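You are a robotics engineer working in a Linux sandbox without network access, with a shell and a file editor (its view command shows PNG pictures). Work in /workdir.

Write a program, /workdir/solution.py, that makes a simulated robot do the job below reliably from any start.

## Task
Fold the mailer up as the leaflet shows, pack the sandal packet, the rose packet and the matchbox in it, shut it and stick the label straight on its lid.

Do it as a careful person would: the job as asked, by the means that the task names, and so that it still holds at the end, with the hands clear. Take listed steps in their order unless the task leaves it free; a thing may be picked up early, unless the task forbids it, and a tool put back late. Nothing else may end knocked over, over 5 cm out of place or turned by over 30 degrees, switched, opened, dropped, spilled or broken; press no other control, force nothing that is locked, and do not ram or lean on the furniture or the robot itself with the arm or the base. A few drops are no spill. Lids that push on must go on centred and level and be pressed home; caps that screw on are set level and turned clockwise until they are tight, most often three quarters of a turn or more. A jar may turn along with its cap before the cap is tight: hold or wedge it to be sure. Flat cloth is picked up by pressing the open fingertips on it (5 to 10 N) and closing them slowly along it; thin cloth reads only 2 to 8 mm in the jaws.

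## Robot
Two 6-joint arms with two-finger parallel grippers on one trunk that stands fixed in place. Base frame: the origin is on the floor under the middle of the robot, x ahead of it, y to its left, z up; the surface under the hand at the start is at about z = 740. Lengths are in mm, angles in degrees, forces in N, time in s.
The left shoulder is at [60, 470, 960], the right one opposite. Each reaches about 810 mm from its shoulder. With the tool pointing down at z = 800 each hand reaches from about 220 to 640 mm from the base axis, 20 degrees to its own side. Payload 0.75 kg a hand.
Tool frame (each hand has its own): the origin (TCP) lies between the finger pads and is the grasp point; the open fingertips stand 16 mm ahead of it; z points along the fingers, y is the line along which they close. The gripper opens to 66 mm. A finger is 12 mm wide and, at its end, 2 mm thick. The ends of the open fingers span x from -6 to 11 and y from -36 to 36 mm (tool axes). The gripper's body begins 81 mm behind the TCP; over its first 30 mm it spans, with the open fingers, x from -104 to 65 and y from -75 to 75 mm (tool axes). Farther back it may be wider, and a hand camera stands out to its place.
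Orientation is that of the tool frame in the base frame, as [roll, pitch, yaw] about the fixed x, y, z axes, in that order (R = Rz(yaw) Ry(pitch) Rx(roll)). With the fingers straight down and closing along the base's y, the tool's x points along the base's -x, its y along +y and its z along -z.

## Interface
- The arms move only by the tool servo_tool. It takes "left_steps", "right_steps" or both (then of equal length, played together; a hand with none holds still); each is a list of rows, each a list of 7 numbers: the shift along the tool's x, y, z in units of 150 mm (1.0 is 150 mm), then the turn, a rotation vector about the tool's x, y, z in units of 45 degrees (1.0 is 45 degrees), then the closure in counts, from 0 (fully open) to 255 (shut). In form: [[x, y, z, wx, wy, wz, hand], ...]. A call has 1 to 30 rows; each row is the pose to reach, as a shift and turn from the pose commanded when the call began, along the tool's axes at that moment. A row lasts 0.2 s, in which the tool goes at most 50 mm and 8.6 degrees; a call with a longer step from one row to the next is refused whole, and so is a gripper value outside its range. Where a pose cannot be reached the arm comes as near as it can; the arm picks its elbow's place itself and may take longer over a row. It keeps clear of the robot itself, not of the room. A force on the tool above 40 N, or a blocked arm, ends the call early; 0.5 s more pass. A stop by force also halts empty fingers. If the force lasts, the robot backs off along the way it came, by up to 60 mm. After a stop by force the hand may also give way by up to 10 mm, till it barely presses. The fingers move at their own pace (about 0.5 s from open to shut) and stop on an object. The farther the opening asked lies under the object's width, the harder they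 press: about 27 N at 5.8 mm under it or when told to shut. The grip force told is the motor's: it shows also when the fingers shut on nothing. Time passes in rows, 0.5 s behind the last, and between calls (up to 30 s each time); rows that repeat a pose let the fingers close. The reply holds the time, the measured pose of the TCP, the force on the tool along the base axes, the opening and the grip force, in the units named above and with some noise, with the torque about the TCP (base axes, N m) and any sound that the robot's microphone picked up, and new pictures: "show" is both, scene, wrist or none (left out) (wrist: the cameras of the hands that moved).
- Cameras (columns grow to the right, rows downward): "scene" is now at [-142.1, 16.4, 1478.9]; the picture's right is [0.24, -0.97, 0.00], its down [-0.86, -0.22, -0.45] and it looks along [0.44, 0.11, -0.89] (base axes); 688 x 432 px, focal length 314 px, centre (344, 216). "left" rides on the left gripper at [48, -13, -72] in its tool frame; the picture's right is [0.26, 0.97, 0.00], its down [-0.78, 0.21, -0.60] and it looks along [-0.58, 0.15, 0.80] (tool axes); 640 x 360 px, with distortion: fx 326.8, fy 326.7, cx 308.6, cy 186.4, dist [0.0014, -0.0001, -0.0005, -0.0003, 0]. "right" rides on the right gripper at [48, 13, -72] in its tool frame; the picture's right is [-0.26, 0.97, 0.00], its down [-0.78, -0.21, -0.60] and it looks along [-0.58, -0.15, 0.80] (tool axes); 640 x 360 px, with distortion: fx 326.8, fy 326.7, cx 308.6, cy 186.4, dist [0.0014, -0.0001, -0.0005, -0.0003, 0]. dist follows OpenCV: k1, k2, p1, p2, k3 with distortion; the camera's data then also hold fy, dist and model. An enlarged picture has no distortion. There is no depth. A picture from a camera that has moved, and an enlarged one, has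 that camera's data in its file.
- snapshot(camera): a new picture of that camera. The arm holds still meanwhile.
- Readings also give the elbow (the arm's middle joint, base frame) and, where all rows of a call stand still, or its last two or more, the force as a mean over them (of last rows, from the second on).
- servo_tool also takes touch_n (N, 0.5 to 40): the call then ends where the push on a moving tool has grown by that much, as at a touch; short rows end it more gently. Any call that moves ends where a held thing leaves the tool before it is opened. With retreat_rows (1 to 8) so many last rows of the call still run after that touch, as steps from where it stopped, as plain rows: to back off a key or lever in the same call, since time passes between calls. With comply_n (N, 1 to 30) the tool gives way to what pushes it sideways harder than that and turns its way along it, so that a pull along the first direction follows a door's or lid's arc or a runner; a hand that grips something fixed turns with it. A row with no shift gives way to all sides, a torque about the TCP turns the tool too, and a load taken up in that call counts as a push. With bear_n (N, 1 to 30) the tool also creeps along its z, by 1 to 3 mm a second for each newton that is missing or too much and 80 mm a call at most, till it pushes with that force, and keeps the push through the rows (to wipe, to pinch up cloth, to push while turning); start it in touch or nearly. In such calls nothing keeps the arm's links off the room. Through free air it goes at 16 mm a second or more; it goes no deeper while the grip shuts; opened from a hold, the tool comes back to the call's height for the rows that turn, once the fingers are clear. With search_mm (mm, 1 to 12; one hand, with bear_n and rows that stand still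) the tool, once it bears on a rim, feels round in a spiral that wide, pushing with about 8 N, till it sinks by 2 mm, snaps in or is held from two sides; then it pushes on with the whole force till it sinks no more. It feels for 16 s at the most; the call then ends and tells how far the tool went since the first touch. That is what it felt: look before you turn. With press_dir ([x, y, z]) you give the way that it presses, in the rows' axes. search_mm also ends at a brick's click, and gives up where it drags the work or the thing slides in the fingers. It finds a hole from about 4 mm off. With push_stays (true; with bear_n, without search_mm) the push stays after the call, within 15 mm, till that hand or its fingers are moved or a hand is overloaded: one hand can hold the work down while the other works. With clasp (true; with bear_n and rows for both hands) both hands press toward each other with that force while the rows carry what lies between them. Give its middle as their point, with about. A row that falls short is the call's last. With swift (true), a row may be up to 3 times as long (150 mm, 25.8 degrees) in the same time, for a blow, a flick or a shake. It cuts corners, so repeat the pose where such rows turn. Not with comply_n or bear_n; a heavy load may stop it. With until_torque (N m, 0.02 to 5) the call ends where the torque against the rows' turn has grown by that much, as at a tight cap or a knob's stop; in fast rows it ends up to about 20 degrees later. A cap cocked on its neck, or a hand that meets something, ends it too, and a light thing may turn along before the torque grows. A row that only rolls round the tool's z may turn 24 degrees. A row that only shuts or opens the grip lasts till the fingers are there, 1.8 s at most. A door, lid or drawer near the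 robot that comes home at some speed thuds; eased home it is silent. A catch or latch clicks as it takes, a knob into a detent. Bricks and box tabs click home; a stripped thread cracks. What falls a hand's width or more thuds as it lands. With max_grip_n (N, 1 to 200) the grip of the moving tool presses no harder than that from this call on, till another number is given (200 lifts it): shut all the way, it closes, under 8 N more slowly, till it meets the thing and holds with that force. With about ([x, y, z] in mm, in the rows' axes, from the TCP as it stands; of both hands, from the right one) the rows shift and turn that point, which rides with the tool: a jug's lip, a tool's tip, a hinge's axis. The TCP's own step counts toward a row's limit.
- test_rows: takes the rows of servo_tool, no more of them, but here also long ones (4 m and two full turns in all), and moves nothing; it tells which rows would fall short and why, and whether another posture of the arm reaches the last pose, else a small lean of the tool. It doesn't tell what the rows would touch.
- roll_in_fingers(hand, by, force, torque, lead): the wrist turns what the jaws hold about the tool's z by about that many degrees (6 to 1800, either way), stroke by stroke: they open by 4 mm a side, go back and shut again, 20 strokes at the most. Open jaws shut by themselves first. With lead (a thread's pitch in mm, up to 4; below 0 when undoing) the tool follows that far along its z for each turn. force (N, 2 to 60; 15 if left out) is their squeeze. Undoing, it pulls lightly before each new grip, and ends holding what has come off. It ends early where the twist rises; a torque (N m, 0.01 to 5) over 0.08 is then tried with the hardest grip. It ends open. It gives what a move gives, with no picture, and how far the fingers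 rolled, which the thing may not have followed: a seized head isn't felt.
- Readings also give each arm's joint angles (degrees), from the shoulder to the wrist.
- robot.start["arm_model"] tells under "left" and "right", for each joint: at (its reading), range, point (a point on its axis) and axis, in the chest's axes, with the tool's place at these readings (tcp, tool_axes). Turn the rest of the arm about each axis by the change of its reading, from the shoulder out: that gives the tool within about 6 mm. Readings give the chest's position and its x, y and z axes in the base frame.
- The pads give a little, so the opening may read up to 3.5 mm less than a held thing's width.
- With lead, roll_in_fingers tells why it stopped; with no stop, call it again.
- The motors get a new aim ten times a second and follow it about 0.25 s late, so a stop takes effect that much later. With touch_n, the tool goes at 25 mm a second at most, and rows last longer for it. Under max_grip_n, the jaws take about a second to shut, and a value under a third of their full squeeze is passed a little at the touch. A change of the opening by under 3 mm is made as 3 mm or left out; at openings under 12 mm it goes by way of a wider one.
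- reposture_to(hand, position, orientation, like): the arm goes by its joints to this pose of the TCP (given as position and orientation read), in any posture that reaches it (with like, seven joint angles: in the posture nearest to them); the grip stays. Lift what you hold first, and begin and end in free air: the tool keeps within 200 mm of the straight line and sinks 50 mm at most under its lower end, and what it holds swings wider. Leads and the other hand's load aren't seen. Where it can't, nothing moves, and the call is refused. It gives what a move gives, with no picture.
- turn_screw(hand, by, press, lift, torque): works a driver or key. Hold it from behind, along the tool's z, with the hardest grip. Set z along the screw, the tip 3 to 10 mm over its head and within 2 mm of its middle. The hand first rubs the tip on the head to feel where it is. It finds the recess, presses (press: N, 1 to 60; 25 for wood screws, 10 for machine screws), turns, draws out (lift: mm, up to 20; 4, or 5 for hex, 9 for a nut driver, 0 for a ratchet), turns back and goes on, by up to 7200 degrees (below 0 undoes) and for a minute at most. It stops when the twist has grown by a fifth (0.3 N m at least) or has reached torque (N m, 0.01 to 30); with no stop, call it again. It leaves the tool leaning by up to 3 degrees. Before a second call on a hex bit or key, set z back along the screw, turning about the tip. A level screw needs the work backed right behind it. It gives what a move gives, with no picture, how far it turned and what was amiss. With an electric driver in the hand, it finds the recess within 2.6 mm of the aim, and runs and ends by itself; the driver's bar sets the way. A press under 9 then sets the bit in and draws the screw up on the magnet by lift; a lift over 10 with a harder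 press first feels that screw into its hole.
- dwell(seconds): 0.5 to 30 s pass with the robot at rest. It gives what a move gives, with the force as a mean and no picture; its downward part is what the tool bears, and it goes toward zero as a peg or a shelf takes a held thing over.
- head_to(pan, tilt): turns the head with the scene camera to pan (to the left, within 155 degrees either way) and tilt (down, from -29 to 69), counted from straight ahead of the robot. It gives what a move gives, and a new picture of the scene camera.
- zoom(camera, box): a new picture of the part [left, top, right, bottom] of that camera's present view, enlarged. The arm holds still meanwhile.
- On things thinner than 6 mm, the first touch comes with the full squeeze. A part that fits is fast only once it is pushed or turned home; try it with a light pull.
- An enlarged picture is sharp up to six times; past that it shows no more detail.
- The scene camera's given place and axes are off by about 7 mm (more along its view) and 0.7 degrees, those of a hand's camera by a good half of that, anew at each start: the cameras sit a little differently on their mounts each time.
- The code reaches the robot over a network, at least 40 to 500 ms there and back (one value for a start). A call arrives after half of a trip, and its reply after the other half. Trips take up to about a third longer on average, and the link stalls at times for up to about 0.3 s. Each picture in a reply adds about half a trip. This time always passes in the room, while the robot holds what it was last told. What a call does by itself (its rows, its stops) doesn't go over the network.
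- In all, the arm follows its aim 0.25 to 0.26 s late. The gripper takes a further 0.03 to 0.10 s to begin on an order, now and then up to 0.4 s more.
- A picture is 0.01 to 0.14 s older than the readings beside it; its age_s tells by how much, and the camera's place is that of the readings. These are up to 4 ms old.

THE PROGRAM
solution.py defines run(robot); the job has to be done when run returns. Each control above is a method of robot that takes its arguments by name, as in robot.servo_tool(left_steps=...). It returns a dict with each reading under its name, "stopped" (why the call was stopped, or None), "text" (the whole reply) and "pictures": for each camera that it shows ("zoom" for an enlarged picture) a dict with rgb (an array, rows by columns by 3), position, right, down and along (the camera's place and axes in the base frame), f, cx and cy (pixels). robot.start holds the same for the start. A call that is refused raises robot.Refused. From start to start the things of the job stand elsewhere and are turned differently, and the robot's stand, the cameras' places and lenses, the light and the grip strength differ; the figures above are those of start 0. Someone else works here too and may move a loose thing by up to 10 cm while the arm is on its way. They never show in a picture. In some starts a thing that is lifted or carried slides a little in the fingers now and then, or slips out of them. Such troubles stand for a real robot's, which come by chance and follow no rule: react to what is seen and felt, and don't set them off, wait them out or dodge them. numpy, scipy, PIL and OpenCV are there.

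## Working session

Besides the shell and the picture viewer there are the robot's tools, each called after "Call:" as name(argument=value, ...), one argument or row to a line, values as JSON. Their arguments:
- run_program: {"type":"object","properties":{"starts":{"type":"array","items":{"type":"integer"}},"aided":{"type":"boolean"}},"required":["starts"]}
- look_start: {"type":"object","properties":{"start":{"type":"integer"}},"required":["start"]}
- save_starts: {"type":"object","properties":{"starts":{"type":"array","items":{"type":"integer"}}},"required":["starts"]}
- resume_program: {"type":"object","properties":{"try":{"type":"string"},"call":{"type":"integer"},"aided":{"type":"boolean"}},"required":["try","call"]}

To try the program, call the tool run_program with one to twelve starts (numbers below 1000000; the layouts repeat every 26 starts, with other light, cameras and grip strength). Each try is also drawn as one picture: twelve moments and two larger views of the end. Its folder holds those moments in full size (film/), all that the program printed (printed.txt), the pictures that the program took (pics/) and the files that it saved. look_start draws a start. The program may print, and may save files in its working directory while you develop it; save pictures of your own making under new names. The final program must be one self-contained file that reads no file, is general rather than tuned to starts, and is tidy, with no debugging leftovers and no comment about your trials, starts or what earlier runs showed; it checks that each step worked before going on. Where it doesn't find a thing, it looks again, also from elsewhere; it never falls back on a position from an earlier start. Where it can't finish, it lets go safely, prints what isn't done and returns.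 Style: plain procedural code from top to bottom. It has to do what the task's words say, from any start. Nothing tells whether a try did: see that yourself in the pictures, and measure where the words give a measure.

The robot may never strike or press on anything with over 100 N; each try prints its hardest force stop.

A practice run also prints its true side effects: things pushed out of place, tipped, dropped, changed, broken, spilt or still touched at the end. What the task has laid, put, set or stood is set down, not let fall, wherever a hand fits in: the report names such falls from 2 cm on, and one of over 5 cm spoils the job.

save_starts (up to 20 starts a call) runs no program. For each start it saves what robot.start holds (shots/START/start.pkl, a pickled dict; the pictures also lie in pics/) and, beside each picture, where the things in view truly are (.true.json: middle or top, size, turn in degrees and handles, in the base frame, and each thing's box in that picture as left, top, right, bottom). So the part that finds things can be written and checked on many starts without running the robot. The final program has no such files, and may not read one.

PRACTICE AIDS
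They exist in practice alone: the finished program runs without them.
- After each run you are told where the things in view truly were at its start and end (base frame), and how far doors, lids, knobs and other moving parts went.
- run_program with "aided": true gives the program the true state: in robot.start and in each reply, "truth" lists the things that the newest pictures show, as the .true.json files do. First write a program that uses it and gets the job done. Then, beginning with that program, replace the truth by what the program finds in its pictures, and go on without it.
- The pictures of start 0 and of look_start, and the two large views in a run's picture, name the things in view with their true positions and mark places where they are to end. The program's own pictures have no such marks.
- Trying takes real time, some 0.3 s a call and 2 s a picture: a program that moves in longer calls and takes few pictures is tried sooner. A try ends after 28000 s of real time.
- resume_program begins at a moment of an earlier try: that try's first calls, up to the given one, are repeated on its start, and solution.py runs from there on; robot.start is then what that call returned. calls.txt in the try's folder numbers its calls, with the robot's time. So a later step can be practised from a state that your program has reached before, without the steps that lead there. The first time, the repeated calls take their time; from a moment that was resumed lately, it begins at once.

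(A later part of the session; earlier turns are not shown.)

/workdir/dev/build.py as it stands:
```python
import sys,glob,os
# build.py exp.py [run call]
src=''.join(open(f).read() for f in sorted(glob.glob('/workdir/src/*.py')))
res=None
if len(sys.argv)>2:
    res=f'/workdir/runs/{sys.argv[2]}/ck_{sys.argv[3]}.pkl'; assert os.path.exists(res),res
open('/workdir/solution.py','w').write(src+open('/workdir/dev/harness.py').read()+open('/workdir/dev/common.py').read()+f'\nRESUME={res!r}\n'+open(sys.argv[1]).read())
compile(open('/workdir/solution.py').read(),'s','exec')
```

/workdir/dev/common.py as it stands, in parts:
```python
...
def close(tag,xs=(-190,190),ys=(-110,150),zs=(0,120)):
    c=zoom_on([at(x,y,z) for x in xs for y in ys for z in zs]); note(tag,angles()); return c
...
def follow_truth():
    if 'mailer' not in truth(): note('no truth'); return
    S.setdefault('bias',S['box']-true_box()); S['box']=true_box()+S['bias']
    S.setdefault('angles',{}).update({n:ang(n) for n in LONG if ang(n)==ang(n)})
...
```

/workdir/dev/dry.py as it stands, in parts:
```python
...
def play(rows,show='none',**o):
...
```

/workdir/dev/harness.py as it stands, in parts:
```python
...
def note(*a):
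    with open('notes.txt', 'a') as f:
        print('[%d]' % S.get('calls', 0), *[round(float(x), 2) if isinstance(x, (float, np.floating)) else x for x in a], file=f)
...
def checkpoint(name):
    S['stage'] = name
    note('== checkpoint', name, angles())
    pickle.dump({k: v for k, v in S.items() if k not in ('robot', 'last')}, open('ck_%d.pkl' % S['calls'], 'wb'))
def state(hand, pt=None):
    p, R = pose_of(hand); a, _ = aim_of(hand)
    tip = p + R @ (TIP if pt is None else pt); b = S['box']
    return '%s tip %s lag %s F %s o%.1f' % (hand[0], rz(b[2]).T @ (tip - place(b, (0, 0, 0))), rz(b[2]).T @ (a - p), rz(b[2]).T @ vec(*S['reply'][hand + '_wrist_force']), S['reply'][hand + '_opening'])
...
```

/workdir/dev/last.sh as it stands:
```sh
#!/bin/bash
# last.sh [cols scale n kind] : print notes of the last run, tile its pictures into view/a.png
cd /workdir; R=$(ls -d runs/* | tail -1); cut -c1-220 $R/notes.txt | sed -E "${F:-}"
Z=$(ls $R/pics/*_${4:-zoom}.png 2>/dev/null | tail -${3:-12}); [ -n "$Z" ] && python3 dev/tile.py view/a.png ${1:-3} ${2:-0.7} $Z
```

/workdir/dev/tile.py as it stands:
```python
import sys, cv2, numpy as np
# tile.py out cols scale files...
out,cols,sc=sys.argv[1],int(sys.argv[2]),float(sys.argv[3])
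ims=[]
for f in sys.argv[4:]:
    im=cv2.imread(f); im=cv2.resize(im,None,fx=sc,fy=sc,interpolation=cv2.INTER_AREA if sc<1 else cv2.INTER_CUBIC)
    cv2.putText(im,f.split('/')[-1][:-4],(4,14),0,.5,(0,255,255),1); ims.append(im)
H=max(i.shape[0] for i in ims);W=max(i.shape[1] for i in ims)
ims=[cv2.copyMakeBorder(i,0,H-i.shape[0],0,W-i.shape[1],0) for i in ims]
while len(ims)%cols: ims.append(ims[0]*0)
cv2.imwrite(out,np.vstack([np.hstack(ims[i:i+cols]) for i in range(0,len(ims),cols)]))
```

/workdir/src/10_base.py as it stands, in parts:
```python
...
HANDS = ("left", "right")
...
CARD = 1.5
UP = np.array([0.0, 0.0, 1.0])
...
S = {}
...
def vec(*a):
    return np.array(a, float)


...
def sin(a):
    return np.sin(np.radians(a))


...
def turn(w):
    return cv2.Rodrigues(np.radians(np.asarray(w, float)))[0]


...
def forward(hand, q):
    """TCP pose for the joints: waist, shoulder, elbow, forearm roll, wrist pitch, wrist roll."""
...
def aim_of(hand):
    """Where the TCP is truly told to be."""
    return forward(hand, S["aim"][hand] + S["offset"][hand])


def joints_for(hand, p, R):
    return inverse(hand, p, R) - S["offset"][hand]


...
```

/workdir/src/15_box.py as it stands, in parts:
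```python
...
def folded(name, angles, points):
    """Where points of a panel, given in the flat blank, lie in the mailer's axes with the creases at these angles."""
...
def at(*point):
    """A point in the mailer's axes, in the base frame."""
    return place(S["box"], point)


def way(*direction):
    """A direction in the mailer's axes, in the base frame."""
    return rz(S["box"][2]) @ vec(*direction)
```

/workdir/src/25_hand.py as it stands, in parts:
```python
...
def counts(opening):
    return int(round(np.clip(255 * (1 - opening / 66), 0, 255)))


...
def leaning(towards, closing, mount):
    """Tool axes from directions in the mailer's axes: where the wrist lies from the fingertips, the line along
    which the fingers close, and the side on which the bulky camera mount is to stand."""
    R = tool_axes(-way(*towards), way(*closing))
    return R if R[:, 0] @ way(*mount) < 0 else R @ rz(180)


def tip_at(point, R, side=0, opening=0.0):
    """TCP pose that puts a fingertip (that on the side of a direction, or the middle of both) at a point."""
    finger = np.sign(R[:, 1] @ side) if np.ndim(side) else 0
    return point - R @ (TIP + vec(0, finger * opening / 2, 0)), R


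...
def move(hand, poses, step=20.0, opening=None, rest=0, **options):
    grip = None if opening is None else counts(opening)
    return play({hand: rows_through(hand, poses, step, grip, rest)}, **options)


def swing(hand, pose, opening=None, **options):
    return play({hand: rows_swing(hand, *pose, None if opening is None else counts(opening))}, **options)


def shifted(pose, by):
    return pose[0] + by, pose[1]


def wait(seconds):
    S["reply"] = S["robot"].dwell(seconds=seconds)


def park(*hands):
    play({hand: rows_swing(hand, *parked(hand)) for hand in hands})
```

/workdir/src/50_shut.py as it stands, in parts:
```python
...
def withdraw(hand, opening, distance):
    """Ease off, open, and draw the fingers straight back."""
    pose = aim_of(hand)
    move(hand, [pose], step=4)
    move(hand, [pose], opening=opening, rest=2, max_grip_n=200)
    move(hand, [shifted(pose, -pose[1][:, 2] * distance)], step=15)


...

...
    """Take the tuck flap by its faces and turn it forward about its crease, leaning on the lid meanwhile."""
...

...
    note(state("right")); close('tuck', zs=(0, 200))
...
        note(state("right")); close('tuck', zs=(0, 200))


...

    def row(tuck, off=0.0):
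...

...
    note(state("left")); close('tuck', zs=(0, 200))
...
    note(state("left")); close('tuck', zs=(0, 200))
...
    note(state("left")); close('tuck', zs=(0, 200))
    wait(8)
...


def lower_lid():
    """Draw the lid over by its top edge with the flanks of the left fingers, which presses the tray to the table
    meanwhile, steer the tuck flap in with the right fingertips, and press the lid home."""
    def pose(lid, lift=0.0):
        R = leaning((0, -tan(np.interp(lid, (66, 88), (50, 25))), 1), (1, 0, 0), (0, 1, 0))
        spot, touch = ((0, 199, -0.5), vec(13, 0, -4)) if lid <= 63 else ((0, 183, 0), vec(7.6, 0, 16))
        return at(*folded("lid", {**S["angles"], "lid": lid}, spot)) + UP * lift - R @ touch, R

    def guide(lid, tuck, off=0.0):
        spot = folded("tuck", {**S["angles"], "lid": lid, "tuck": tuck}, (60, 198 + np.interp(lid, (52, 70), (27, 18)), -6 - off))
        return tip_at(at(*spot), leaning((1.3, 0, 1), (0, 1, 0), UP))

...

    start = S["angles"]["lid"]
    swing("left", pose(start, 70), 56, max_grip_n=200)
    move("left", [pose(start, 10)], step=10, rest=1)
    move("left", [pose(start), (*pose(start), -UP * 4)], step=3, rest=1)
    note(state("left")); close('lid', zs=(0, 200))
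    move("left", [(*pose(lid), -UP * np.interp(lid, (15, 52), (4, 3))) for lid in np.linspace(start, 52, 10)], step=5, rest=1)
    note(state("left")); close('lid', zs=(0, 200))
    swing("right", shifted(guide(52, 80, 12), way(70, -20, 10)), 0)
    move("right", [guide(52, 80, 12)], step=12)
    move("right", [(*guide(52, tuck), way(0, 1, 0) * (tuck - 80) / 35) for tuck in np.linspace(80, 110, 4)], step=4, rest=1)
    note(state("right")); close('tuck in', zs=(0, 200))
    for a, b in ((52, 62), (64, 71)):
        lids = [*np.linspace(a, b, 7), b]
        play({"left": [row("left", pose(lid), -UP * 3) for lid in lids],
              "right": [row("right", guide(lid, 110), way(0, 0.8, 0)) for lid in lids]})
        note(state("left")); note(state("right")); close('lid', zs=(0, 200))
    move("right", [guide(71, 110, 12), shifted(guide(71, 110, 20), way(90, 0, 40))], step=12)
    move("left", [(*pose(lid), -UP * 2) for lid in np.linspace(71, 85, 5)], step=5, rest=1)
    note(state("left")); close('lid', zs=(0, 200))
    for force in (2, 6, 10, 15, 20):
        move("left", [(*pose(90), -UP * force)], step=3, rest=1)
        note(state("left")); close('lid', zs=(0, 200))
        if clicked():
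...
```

View /workdir/view/a.png

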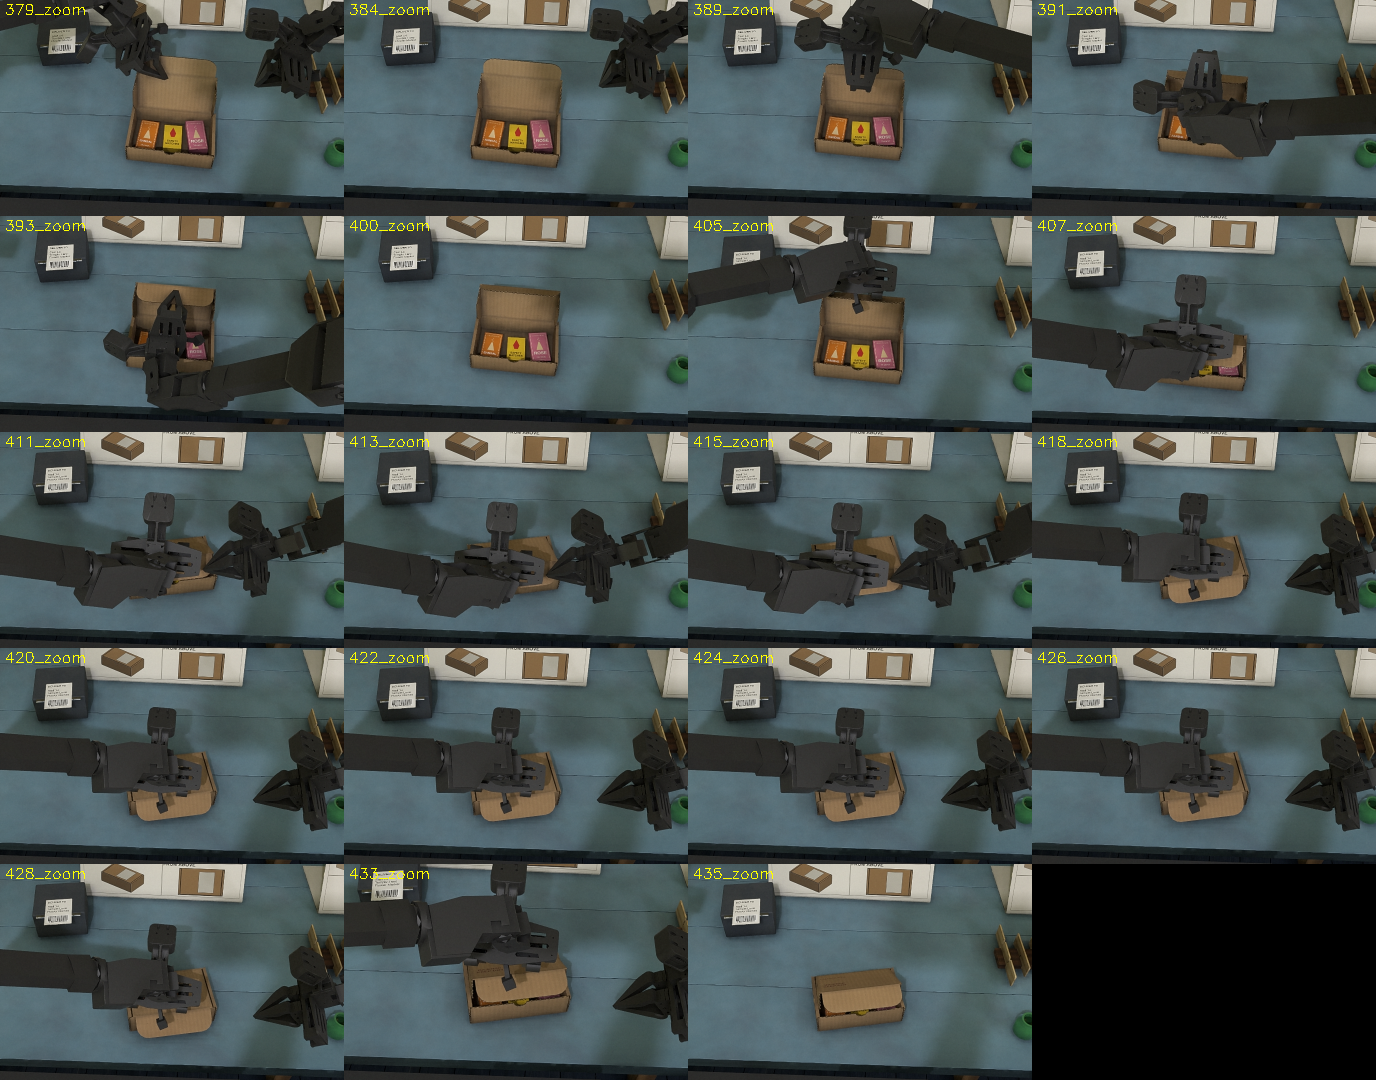

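```bash
cd /workdir
python3 - <<'EOF'
s=open('/workdir/src/50_shut.py').read()
a=s.index('def crease_tuck'); b=s.index('def lower_lid')
s=s[:a]+'''def turn_tuck():
    """Take the tuck flap by its faces and turn it forward about its crease, leaning on the lid meanwhile."""
    def pose(tuck, lid):
        a, b = folded("tuck", {**S["angles"], "lid": lid, "tuck": tuck}, [(30, 212, CARD / 2), (30, 222, CARD / 2)])
        return tip_at(at(*a), leaning(b - a, np.cross(b - a, (1, 0, 0)), (-1, 0, 0)))

    start = pose(0, S["angles"]["lid"])
    swing("right", shifted(start, UP * 50), 36, max_grip_n=200)
    move("right", [start], step=10, rest=2)
    move("right", [start], opening=0, rest=3)
    move("right", [(*start, -UP * 7)], step=4)
    note(state("right")); close('tuck', zs=(0, 200))
    for part in (np.linspace(10, 60, 6), np.linspace(70, 103, 4)):
        move("right", [(*pose(tuck, max(-15, -3 - tuck / 4)), way(0, -0.1, -1) * 7) for tuck in part], step=8, rest=1)
        note(state("right")); close('tuck', zs=(0, 200))


def roll_tuck(lid=-15):
    """Take the tuck flap over with the left hand: one finger behind the lid, the other rolling the flap down."""
    R, front = turn(way(1, 0, 0) * lid) @ leaning((-0.75, 0, 1), (0, 1, 0), (1, 0, 0)), way(0, -1, 0)

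    def row(tuck, off=0.0):
        creases = {**S["angles"], "lid": lid, "tuck": tuck}
        spot = folded("tuck", creases, (-25, 231, -off - 3 * sin(tuck)))
        opening = 33 * sin(tuck) + np.interp(tuck, (100, 125), (8, 3))
        return joints_for("left", *tip_at(at(*spot), R, front, opening)), counts(opening), -UP * (0 if off else 1.5)

    start = forward("left", row(100, 12)[0] + S["offset"]["left"])
    swing("left", shifted(start, way(-40, 0, 50)), 41, max_grip_n=200)
    move("left", [start], step=12)
    play({"left": [row(100, off) for off in (8, 4, 1, 0, 0)]})
    note(state("left")); close('tuck', zs=(0, 200))
    withdraw("right", 14, 55)
    note(state("left")); close('tuck', zs=(0, 200))
    play({"left": [row(t) for t in np.linspace(104, 143, 11)] + [row(143)] * 2})
    note(state("left")); close('tuck', zs=(0, 200))
    wait(8)
    play({"left": [row(t, 1) for t in np.linspace(135, 80, 8)]})
    move("left", [shifted(aim_of("left"), way(-30, 10, 50))], step=12)


'''+s[b:]
s=s.replace("((-22, 199, -0.5), vec(13, 0, -4)) if lid <= 63 else ((-22, 183, 0)","((0, 199, -0.5), vec(13, 0, -4)) if lid <= 63 else ((0, 183, 0)")
s=s.replace("np.interp(lid, (0, 30, 66, 88), (32, 50, 50, 25))","np.interp(lid, (66, 88), (50, 25))")
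s=s.replace("guide(52, 60, 12)","guide(52, 80, 12)").replace("(tuck - 60) / 35) for tuck in np.linspace(60, 110, 6)","(tuck - 80) / 35) for tuck in np.linspace(80, 110, 4)").replace("way(0, 1.5, 0)","way(0, 0.8, 0)")
open('/workdir/src/50_shut.py','w').write(s)
EOF
cat > dev/e23.py <<'EOF'
def experiment():
    S['watch']=['lid','left wing','right wing']
    turn_tuck(); checkpoint('turned'); roll_tuck(); park(*HANDS); S['angles'].update(lid=-7,tuck=85); close('creased',zs=(0,200)); follow_truth(); checkpoint('creased')
    S['watch']=[]
    lower_lid(); close('shut'); park(*HANDS); close('shut',zs=(0,200)); follow_truth(); checkpoint('shut')
EOF
python3 dev/build.py dev/e23.py 056_start13 319 && python3 dev/dry.py
```

```text
dry run done
```

Call:
resume_program(
  try="056_start13",
  call=319,
  aided=true,
)

```text
start 13: the program ran to its end; ended at 951 s after 59 calls; force stops 0; side effects: none; picture: runs/057_start13/film.png
truly, at the start (base frame, mm): mailer middle [345.0, -61.0, 741.0], turned -97.0 degrees; sandal packet middle [479.0, -261.0, 751.0], turned 126.0 degrees; mailer inside top [349.0, -62.0, 742.0], turned -97.0 degrees; rose packet middle [578.0, -277.0, 751.0], turned -85.0 degrees; matchbox middle [311.0, -288.0, 748.0], turned -100.0 degrees; label middle [575.0, 231.0, 815.0], turned -82.0 degrees; mailer right inner wall middle [326.0, -222.0, 741.0], turned to 0.0 degrees (shut 90.0, open 0.0); mailer right wall top middle [329.0, -197.0, 741.0], turned to -0.0 degrees (shut 90.0, open 0.0); mailer right outer wall middle [332.0, -170.0, 741.0], turned to -0.0 degrees (shut 90.0, open 0.0); mailer right back ear middle [405.0, -174.0, 741.0], turned to 0.0 degrees (shut 90.0, open 0.0); green pot middle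 [330.0, -360.0, 762.0], turned -90.0 degrees; mailer right front ear middle [260.0, -157.0, 741.0], turned to -0.0 degrees (shut 90.0, open 0.0); mailer right lid wing middle [483.0, -173.0, 741.0], turned to 0.0 degrees (shut 90.0, open 0.0); mailer back wall middle [419.0, -70.0, 741.0], turned to -0.0 degrees (shut 90.0, open 0.0); mailer front wall middle [271.0, -52.0, 741.0], turned to 0.0 degrees (shut 90.0, open 0.0); mailer left front ear middle [284.0, 52.0, 741.0], turned to -0.0 degrees (shut 90.0, open 0.0)
truly, at the end (base frame, mm): mailer middle [403.0, -254.0, 741.0], turned -113.0 degrees; sandal packet middle [421.0, -207.0, 753.0], turned -116.0 degrees; mailer inside top [407.0, -256.0, 742.0], turned -113.0 degrees; rose packet middle [391.0, -305.0, 753.0], turned -106.0 degrees; matchbox middle [406.0, -258.0, 750.0], turned -111.0 degrees; label middle [575.0, 231.0, 815.0], turned -82.0 degrees; mailer right lid wing middle [405.0, -339.0, 841.0], turned to 90.0 degrees (shut 90.0, open 0.0); mailer tuck flap middle [435.0, -268.0, 897.0], turned to 69.3 degrees (shut 90.0, open 0.0); mailer right wall top middle [370.0, -331.0, 789.0], turned to 87.2 degrees (shut 90.0, open 0.0); purple pot middle [330.0, -436.0, 762.0], turned -90.0 degrees; green pot middle [330.0, -360.0, 762.0], turned -90.0 degrees; mailer lid middle [452.0, -275.0, 839.0], turned to -1.2 degrees (shut 90.0, open 0.0); mailer right outer wall middle [370.0, -333.0, 765.0], turned to 89.4 degrees (shut 90.0, open 0.0); mailer right inner wall middle [372.0, -328.0, 766.0], turned to 91.9 degrees (shut 90.0, open 0.0); red pot middle [330.0, -512.0, 762.0], turned -90.0 degrees; yellow pot middle [330.0, -588.0, 762.0], turned -90.0 degrees
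truly, parts that move: mailer right inner wall turns from 90 (shut) to 0 (open) degrees: 0 at the start, 0 to 91.9 on the way, 91.9 at the end; mailer right wall top turns from 90 (shut) to 0 (open) degrees: -0 at the start, -0 to 87.2 on the way, 87.2 at the end; mailer right outer wall turns from 90 (shut) to 0 (open) degrees: -0 at the start, -0 to 89.4 on the way, 89.4 at the end; mailer right back ear turns from 90 (shut) to 0 (open) degrees: 0 at the start, 0 to 0 on the way, 0 at the end; mailer right front ear turns from 90 (shut) to 0 (open) degrees: -0 at the start, -0 to -0 on the way, -0 at the end; mailer right lid wing turns from 90 (shut) to 0 (open) degrees: 0 at the start, 0 to 90.3 on the way, 90 at the end; mailer back wall turns from 90 (shut) to 0 (open) degrees: -0 at the start, -0 to 91 on the way, 89.5 at the end; mailer front wall turns from 90 (shut) to 0 (open) degrees: 0 at the start, 0 to 89.5 on the way, 89.5 at the end
```

```bash
cd /workdir && F='s/ oR=.*lid=/ lid=/;s/e[LR][FB]=[0-9]* //g;s/ [oti][LR]=[0-9]*//g' dev/last.sh 5 0.4 20
```

```text
[323] r tip [ 30.4  52.5 159.4] lag [-0.4  0.7  2.3] F [10.6 -7.7  7.8] o1.0
[324] tuck [356, -28, 741] y-95 t0 F=89 B=90 lid=0 tuck=0 wL=87 wR=90
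[325] r tip [ 30.7  64.9 154.3] lag [-0.8  2.  -0.2] F [-1.8  1.5  7.6] o1.0
[326] tuck [356, -28, 748] y-95 t8 F=89 B=90 lid=0 tuck=52 wL=87 wR=90
[327] r tip [ 31.3  65.  145.1] lag [-1.2 -2.1 -0.3] F [ 7.  -1.  10.8] o1.0
[328] tuck [356, -28, 750] y-94 t10 F=90 B=90 lid=0 tuck=99 wL=87 wR=90
[328] == checkpoint turned [356, -28, 750] y-94 t10 F=90 B=90 lid=0 tuck=99 wL=87 wR=90
[331] l tip [-24.1  63.2 143.9] lag [-0.8  0.6  1.9] F [5.5 7.7 6.6] o41.3
[332] tuck [355, -28, 750] y-94 t10 F=90 B=90 lid=0 tuck=101 wL=87 wR=90
[335] l tip [-24.1  61.7 142.4] lag [-0.8  2.1  3.4] F [1.9 3.1 4.2] o41.1
[336] tuck [355, -28, 749] y-94 t9 F=90 B=90 lid=0 tuck=104 wL=87 wR=90
[337] l tip [-23.3  58.7 125. ] lag [-1.7  1.6 -1.9] F [1.2 1.6 5. ] o22.2
[338] tuck [355, -28, 747] y-94 t7 F=90 B=90 lid=-2 tuck=142 wL=87 wR=90
[343] creased [403, -254, 741] y-113 t0 lid=-1 tuck=69 wR=90
[343] == checkpoint creased [403, -254, 741] y-113 t0 lid=-1 tuck=69 wR=90
[347] l tip [-99.7 -24.5 102. ] lag [ 1.5  6.9 29.7] F [-3.5 -2.6 -2.6] o56.2
[348] lid [403, -254, 741] y-113 t0 F=90 B=90 lid=-1 tuck=69 wL=87 wR=90
[350]   !! row 10 (row 10: joint 2 at its end (1 is at the shoulder); short by 3.0 mm and 0.0 degrees)
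[350] l tip [-87.9 -38.2 102.9] lag [0. 0. 0.] F [ 6.2  4.5 -1.1] o56.2
[351] lid [403, -254, 741] y-113 t0 F=90 B=90 lid=-1 tuck=69 wL=87 wR=90
[354] r tip [ 59.5 -41.4  87.5] lag [ 0.4 -0.2 -1.2] F [ 2.6 -3.9  3.2] o0.0
[355] tuck in [403, -254, 741] y-113 t0 F=90 wL=87 wR=90
[356]   !! row 5 (row 5: joint 2 at its end (1 is at the shoulder); short by 4.0 mm and 0.0 degrees)
[356] l tip [-60.  -62.8  88.9] lag [0. 0. 0.] F [12.   7.7 -1.4] o56.2
[356] r tip [ 60.2 -46.4  79.5] lag [0. 0. 0.] F [-0.8  3.1  3.9] o0.0
[357] lid [403, -254, 741] y-113 t0 F=90 wL=87 wR=90
[358]   !! row 1 (row 1: joint 2 at its end (1 is at the shoulder); short by 8.0 mm and 1.0 degrees)
[358] l tip [-62.3 -64.1  81.9] lag [0. 0. 0.] F [14.4  9.8 -3.1] o56.2
[358] r tip [ 61.1 -47.2  70.4] lag [0. 0. 0.] F [ 1.8 -2.1  3.9] o0.0
[359] lid [403, -254, 741] y-113 t0 F=90 wL=87 wR=90
[361]   !! row 1 (row 1: joint 2 at its end (1 is at the shoulder); short by 4.0 mm and 0.0 degrees)
[361] l tip [-61.9 -64.5  81.8] lag [0. 0. 0.] F [ 7.7  6.7 -2.3] o56.2
[362] lid [403, -254, 741] y-113 t0 F=90 wL=87 wR=90
[363] l tip [ -82.4 -107.1   52.2] lag [-1.5  3.  -4.9] F [12.9  9.6 -2.4] o56.2
[364] lid [403, -254, 741] y-113 t0 F=90 wR=90
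[365]   !! row 21 (row 21: joint 2 at its end (1 is at the shoulder); short by 3.0 mm and 0.0 degrees)
[365] l tip [ -87.3 -111.3   37.3] lag [0. 0. 0.] F [-11.2  -9.    0.4] o56.2
[366] lid [403, -254, 741] y-113 t0 F=90 wR=90
[367]   !! row 2 (row 2: joint 2 at its end (1 is at the shoulder); short by 3.0 mm and 0.0 degrees)
[367] l tip [ -87.3 -111.3   37.4] lag [0. 0. 0.] F [-6.  -5.1  0.7] o56.2
[368] lid [403, -254, 741] y-113 t0 F=90 wR=90
[369]   !! row 2 (row 2: joint 2 at its end (1 is at the shoulder); short by 3.0 mm and 0.0 degrees)
[369] l tip [ -86.1 -110.9   38.8] lag [0. 0. 0.] F [-12.8 -11.1   3.5] o56.2
[370] lid [403, -254, 741] y-113 t0 F=90 wR=90
[371]   !! row 2 (row 2: joint 2 at its end (1 is at the shoulder); short by 3.0 mm and 0.0 degrees)
[371] l tip [ -85.6 -113.3   27.1] lag [0. 0. 0.] F [ 6.6  4.4 -0.8] o56.2
[372] lid [403, -254, 741] y-113 t0 F=90 wR=90
[376] shut [403, -254, 741] y-113 t0 F=90 wR=90
[378] shut [403, -254, 741] y-113 t0 lid=-1 tuck=69 wR=90
[378] == checkpoint shut [403, -254, 741] y-113 t0 lid=-1 tuck=69 wR=90
```

View /workdir/view/a.png

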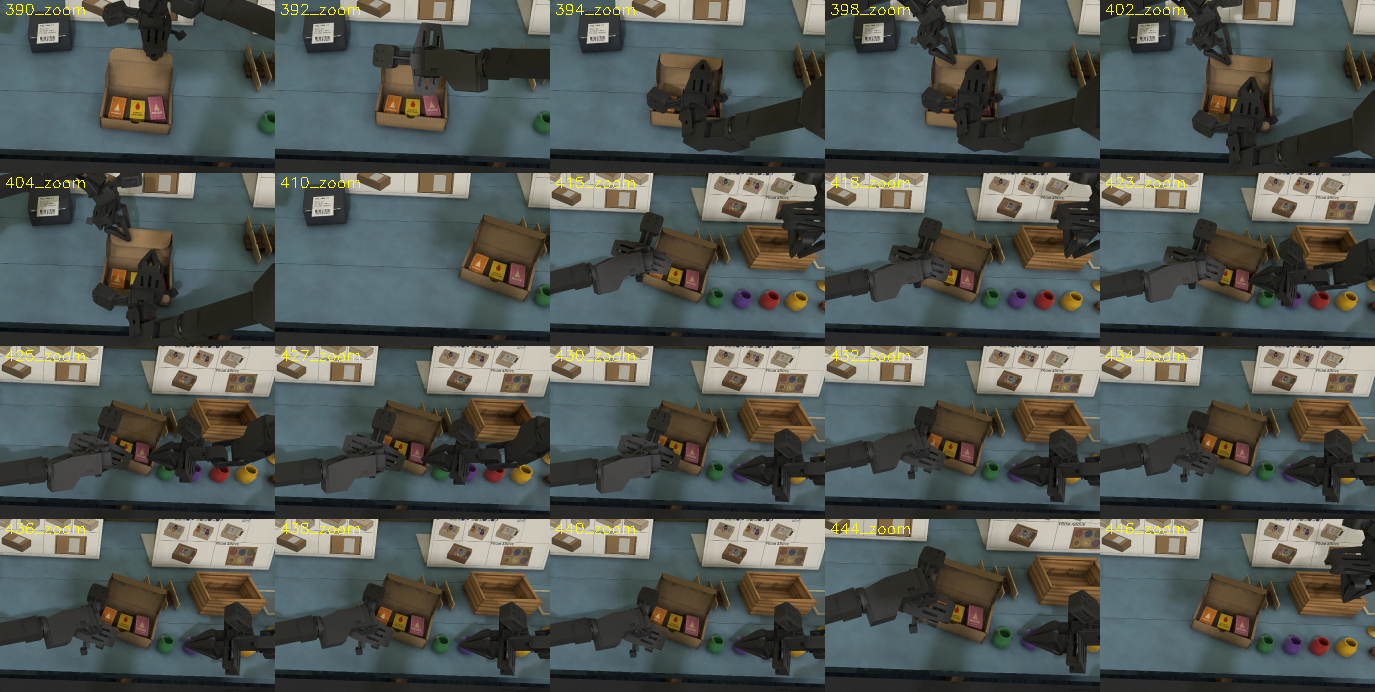

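```bash
cd /workdir
python3 - <<'EOF'
s=open('/workdir/src/50_shut.py').read()
s=s.replace('''    wait(8)
    play({"left": [row(t, 1)''','''    move("right", [shifted(aim_of("right"), way(120, 0, 70))], step=30)
    wait(5)
    play({"left": [row(t, 1)''')
open('/workdir/src/50_shut.py','w').write(s)
EOF
cat > dev/e23.py <<'EOF'
def experiment():
    S['watch']=['lid','left wing','right wing']
    roll_tuck(); park(*HANDS); S['angles'].update(lid=-1,tuck=85); close('creased',zs=(0,200)); follow_truth(); checkpoint('creased')
    S['watch']=[]
    if abs(S['box'][1]+28)>40: return
    lower_lid(); close('shut'); park(*HANDS); close('shut',zs=(0,200)); follow_truth(); checkpoint('shut')
EOF
python3 dev/build.py dev/e23.py 057_start13 328 && python3 dev/dry.py
```

```text
dry run done
```

Call:
resume_program(
  try="057_start13",
  call=328,
  aided=true,
)

```text
start 13: the program ran to its end; ended at 933 s after 49 calls; force stops 0; side effects: none; picture: runs/058_start13/film.png
truly, at the start (base frame, mm): mailer middle [345.0, -61.0, 741.0], turned -97.0 degrees; sandal packet middle [479.0, -261.0, 751.0], turned 126.0 degrees; mailer inside top [349.0, -62.0, 742.0], turned -97.0 degrees; rose packet middle [578.0, -277.0, 751.0], turned -85.0 degrees; matchbox middle [311.0, -288.0, 748.0], turned -100.0 degrees; label middle [575.0, 231.0, 815.0], turned -82.0 degrees; mailer right inner wall middle [326.0, -222.0, 741.0], turned to 0.0 degrees (shut 90.0, open 0.0); mailer right wall top middle [329.0, -197.0, 741.0], turned to -0.0 degrees (shut 90.0, open 0.0); mailer right outer wall middle [332.0, -170.0, 741.0], turned to -0.0 degrees (shut 90.0, open 0.0); mailer right back ear middle [405.0, -174.0, 741.0], turned to 0.0 degrees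 (shut 90.0, open 0.0); green pot middle [330.0, -360.0, 762.0], turned -90.0 degrees; mailer right front ear middle [260.0, -157.0, 741.0], turned to -0.0 degrees (shut 90.0, open 0.0); mailer right lid wing middle [483.0, -173.0, 741.0], turned to 0.0 degrees (shut 90.0, open 0.0); mailer back wall middle [419.0, -70.0, 741.0], turned to -0.0 degrees (shut 90.0, open 0.0); mailer front wall middle [271.0, -52.0, 741.0], turned to 0.0 degrees (shut 90.0, open 0.0); mailer left front ear middle [284.0, 52.0, 741.0], turned to -0.0 degrees (shut 90.0, open 0.0)
truly, at the end (base frame, mm): mailer middle [360.0, -26.0, 741.0], turned -93.0 degrees; sandal packet middle [361.0, 23.0, 753.0], turned -97.0 degrees; rose packet middle [368.0, -78.0, 753.0], turned -83.0 degrees; matchbox middle [364.0, -29.0, 750.0], turned -91.0 degrees; label middle [575.0, 231.0, 815.0], turned -82.0 degrees; purple pot middle [330.0, -436.0, 762.0], turned -90.0 degrees; green pot middle [330.0, -360.0, 762.0], turned -90.0 degrees; red pot middle [330.0, -512.0, 762.0], turned -90.0 degrees; yellow pot middle [330.0, -588.0, 762.0], turned -90.0 degrees; short divider middle [515.0, -431.0, 761.0], turned 0.0 degrees; short divider middle [515.0, -395.0, 761.0], turned 0.0 degrees; long divider middle [515.0, -359.0, 761.0], turned 0.0 degrees; mailer right lid wing middle [353.0, -103.0, 804.0], turned to 90.2 degrees (shut 90.0, open 0.0); gift box middle [515.0, -590.0, 777.0], turned -90.0 degrees; mailer right wall top middle [355.0, -110.0, 789.0], turned to 87.2 degrees (shut 90.0, open 0.0); mailer right outer wall middle [355.0, -112.0, 765.0], turned to 89.4 degrees (shut 90.0, open 0.0)
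truly, parts that move: mailer right inner wall turns from 90 (shut) to 0 (open) degrees: 0 at the start, 0 to 91.9 on the way, 91.9 at the end; mailer right wall top turns from 90 (shut) to 0 (open) degrees: -0 at the start, -0 to 87.2 on the way, 87.2 at the end; mailer right outer wall turns from 90 (shut) to 0 (open) degrees: -0 at the start, -0 to 89.4 on the way, 89.4 at the end; mailer right back ear turns from 90 (shut) to 0 (open) degrees: 0 at the start, 0 to 0 on the way, 0 at the end; mailer right front ear turns from 90 (shut) to 0 (open) degrees: -0 at the start, -0 to -0 on the way, -0 at the end; mailer right lid wing turns from 90 (shut) to 0 (open) degrees: 0 at the start, 0 to 90.2 on the way, 90.2 at the end; mailer back wall turns from 90 (shut) to 0 (open) degrees: -0 at the start, -0 to 91.7 on the way, 91.6 at the end; mailer front wall turns from 90 (shut) to 0 (open) degrees: 0 at the start, 0 to 91.7 on the way, 90.8 at the end
```

```bash
cd /workdir && F='s/ oR=.*lid=/ lid=/;s/e[LR][FB]=[0-9]* //g;s/ [oti][LR]=[0-9]*//g' dev/last.sh 5 0.4 15
```

```text
[331] l tip [-24.5  63.4 144.3] lag [-0.4  0.6  1.4] F [-4.4 -5.7  4.5] o41.1
[332] tuck [355, -28, 750] y-94 t10 F=90 B=90 lid=0 tuck=100 wL=87 wR=90
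[335] l tip [-24.3  62.  142.1] lag [-0.7  1.9  3.6] F [-5.  -6.6  3.8] o41.1
[336] tuck [355, -28, 749] y-94 t9 F=90 B=90 lid=0 tuck=105 wL=87 wR=90
[337] l tip [-23.7  57.5 123.6] lag [-1.3  2.7 -0.5] F [-2.5 -2.3  4.9] o22.7
[338] tuck [355, -28, 747] y-94 t7 F=90 B=90 lid=-2 tuck=143 wL=87 wR=90
[344] creased [355, -28, 741] y-94 t0 wR=90
[344] == checkpoint creased [355, -28, 741] y-94 t0 wR=90
[347] l tip [  0.4  74.6 144.6] lag [-0.3  1.8 -0.6] F [4.  1.  9.4] o55.8
[348] lid [355, -28, 741] y-94 t0 B=90 lid=-1 tuck=86 wL=87 wR=90
[349] l tip [ -0.4  -6.1 103.2] lag [0.4 1.3 3.3] F [0.9 0.8 3.5] o55.8
[350] lid [356, -28, 741] y-95 t0 F=90 B=92 lid=52 tuck=85 wL=87 wR=90
[353] r tip [ 60.7 -41.8  88. ] lag [-0.7  0.1 -1.8] F [ 4.5 -5.8  4.7] o0.0
[354] tuck in [358, -27, 741] y-94 t0 F=90 B=92 lid=54 tuck=101 wL=87 wR=90
[355] l tip [ -3.2 -12.2  90.3] lag [ 3.  -2.3  1.8] F [2.8 1.3 4.5] o55.7
[355] r tip [ 61.6 -45.7  74.6] lag [-1.6 -0.2 -0.1] F [-1.2  1.7  3. ] o0.0
[356] lid [360, -26, 741] y-94 t0 F=90 B=92 lid=62 tuck=98 wL=88 wR=90
[357] l tip [ -1.8 -25.1  76. ] lag [1.7 0.6 4.4] F [ 6.1  1.5 -4.6] o55.7
[357] r tip [ 62.  -48.1  63.5] lag [-1.9 -0.7 -0.5] F [-1.   1.5  3.2] o0.0
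[358] lid [360, -26, 741] y-93 t0 F=90 lid=74 tuck=88 wL=88 wR=90
[360] l tip [ -1.4 -27.1  59.5] lag [ 1.4 -0.9 -0.1] F [-9.8 -4.2  3.6] o55.8
[361] lid [360, -26, 741] y-93 t0 F=90 B=92 lid=84 tuck=72 wL=88 wR=90
[362] l tip [ -0.5 -26.9  55.5] lag [ 0.5 -1.3 -3.7] F [-11.6  -5.3   7.1] o55.7
[363] lid [361, -26, 741] y-93 t0 F=92 B=92 lid=86 tuck=65 wL=89 wR=90
[364] l tip [ -0.7 -27.2  54.9] lag [ 0.7 -1.  -3.1] F [7.3 3.  9.3] o55.7
[365] lid [361, -26, 741] y-93 t0 F=92 B=92 lid=87 tuck=57 wL=89 wR=90
[366] l tip [ -0.6 -27.   54.1] lag [ 0.7 -1.2 -2.3] F [10.5  3.3 16.3] o55.7
[367] lid [361, -26, 741] y-93 t0 F=92 B=92 lid=87 tuck=51 wL=89 wR=90
[368] l tip [ -0.7 -27.2  53.8] lag [ 0.7 -1.  -2. ] F [-1.  -1.1 19. ] o55.7
[369] lid [360, -26, 741] y-93 t0 F=92 B=92 lid=87 tuck=44 wL=89 wR=90
[370] l tip [ -0.7 -27.4  53.7] lag [ 0.7 -0.8 -1.9] F [-3.5 -0.2 25.5] o55.5
[371] lid [360, -26, 741] y-93 t0 F=92 B=92 lid=88 tuck=38 wL=89 wR=90
[375] shut [360, -26, 741] y-93 t0 F=91 lid=54 tuck=57 wL=87 wR=90
[377] shut [360, -26, 741] y-93 t0 wR=90
[377] == checkpoint shut [360, -26, 741] y-93 t0 wR=90
```

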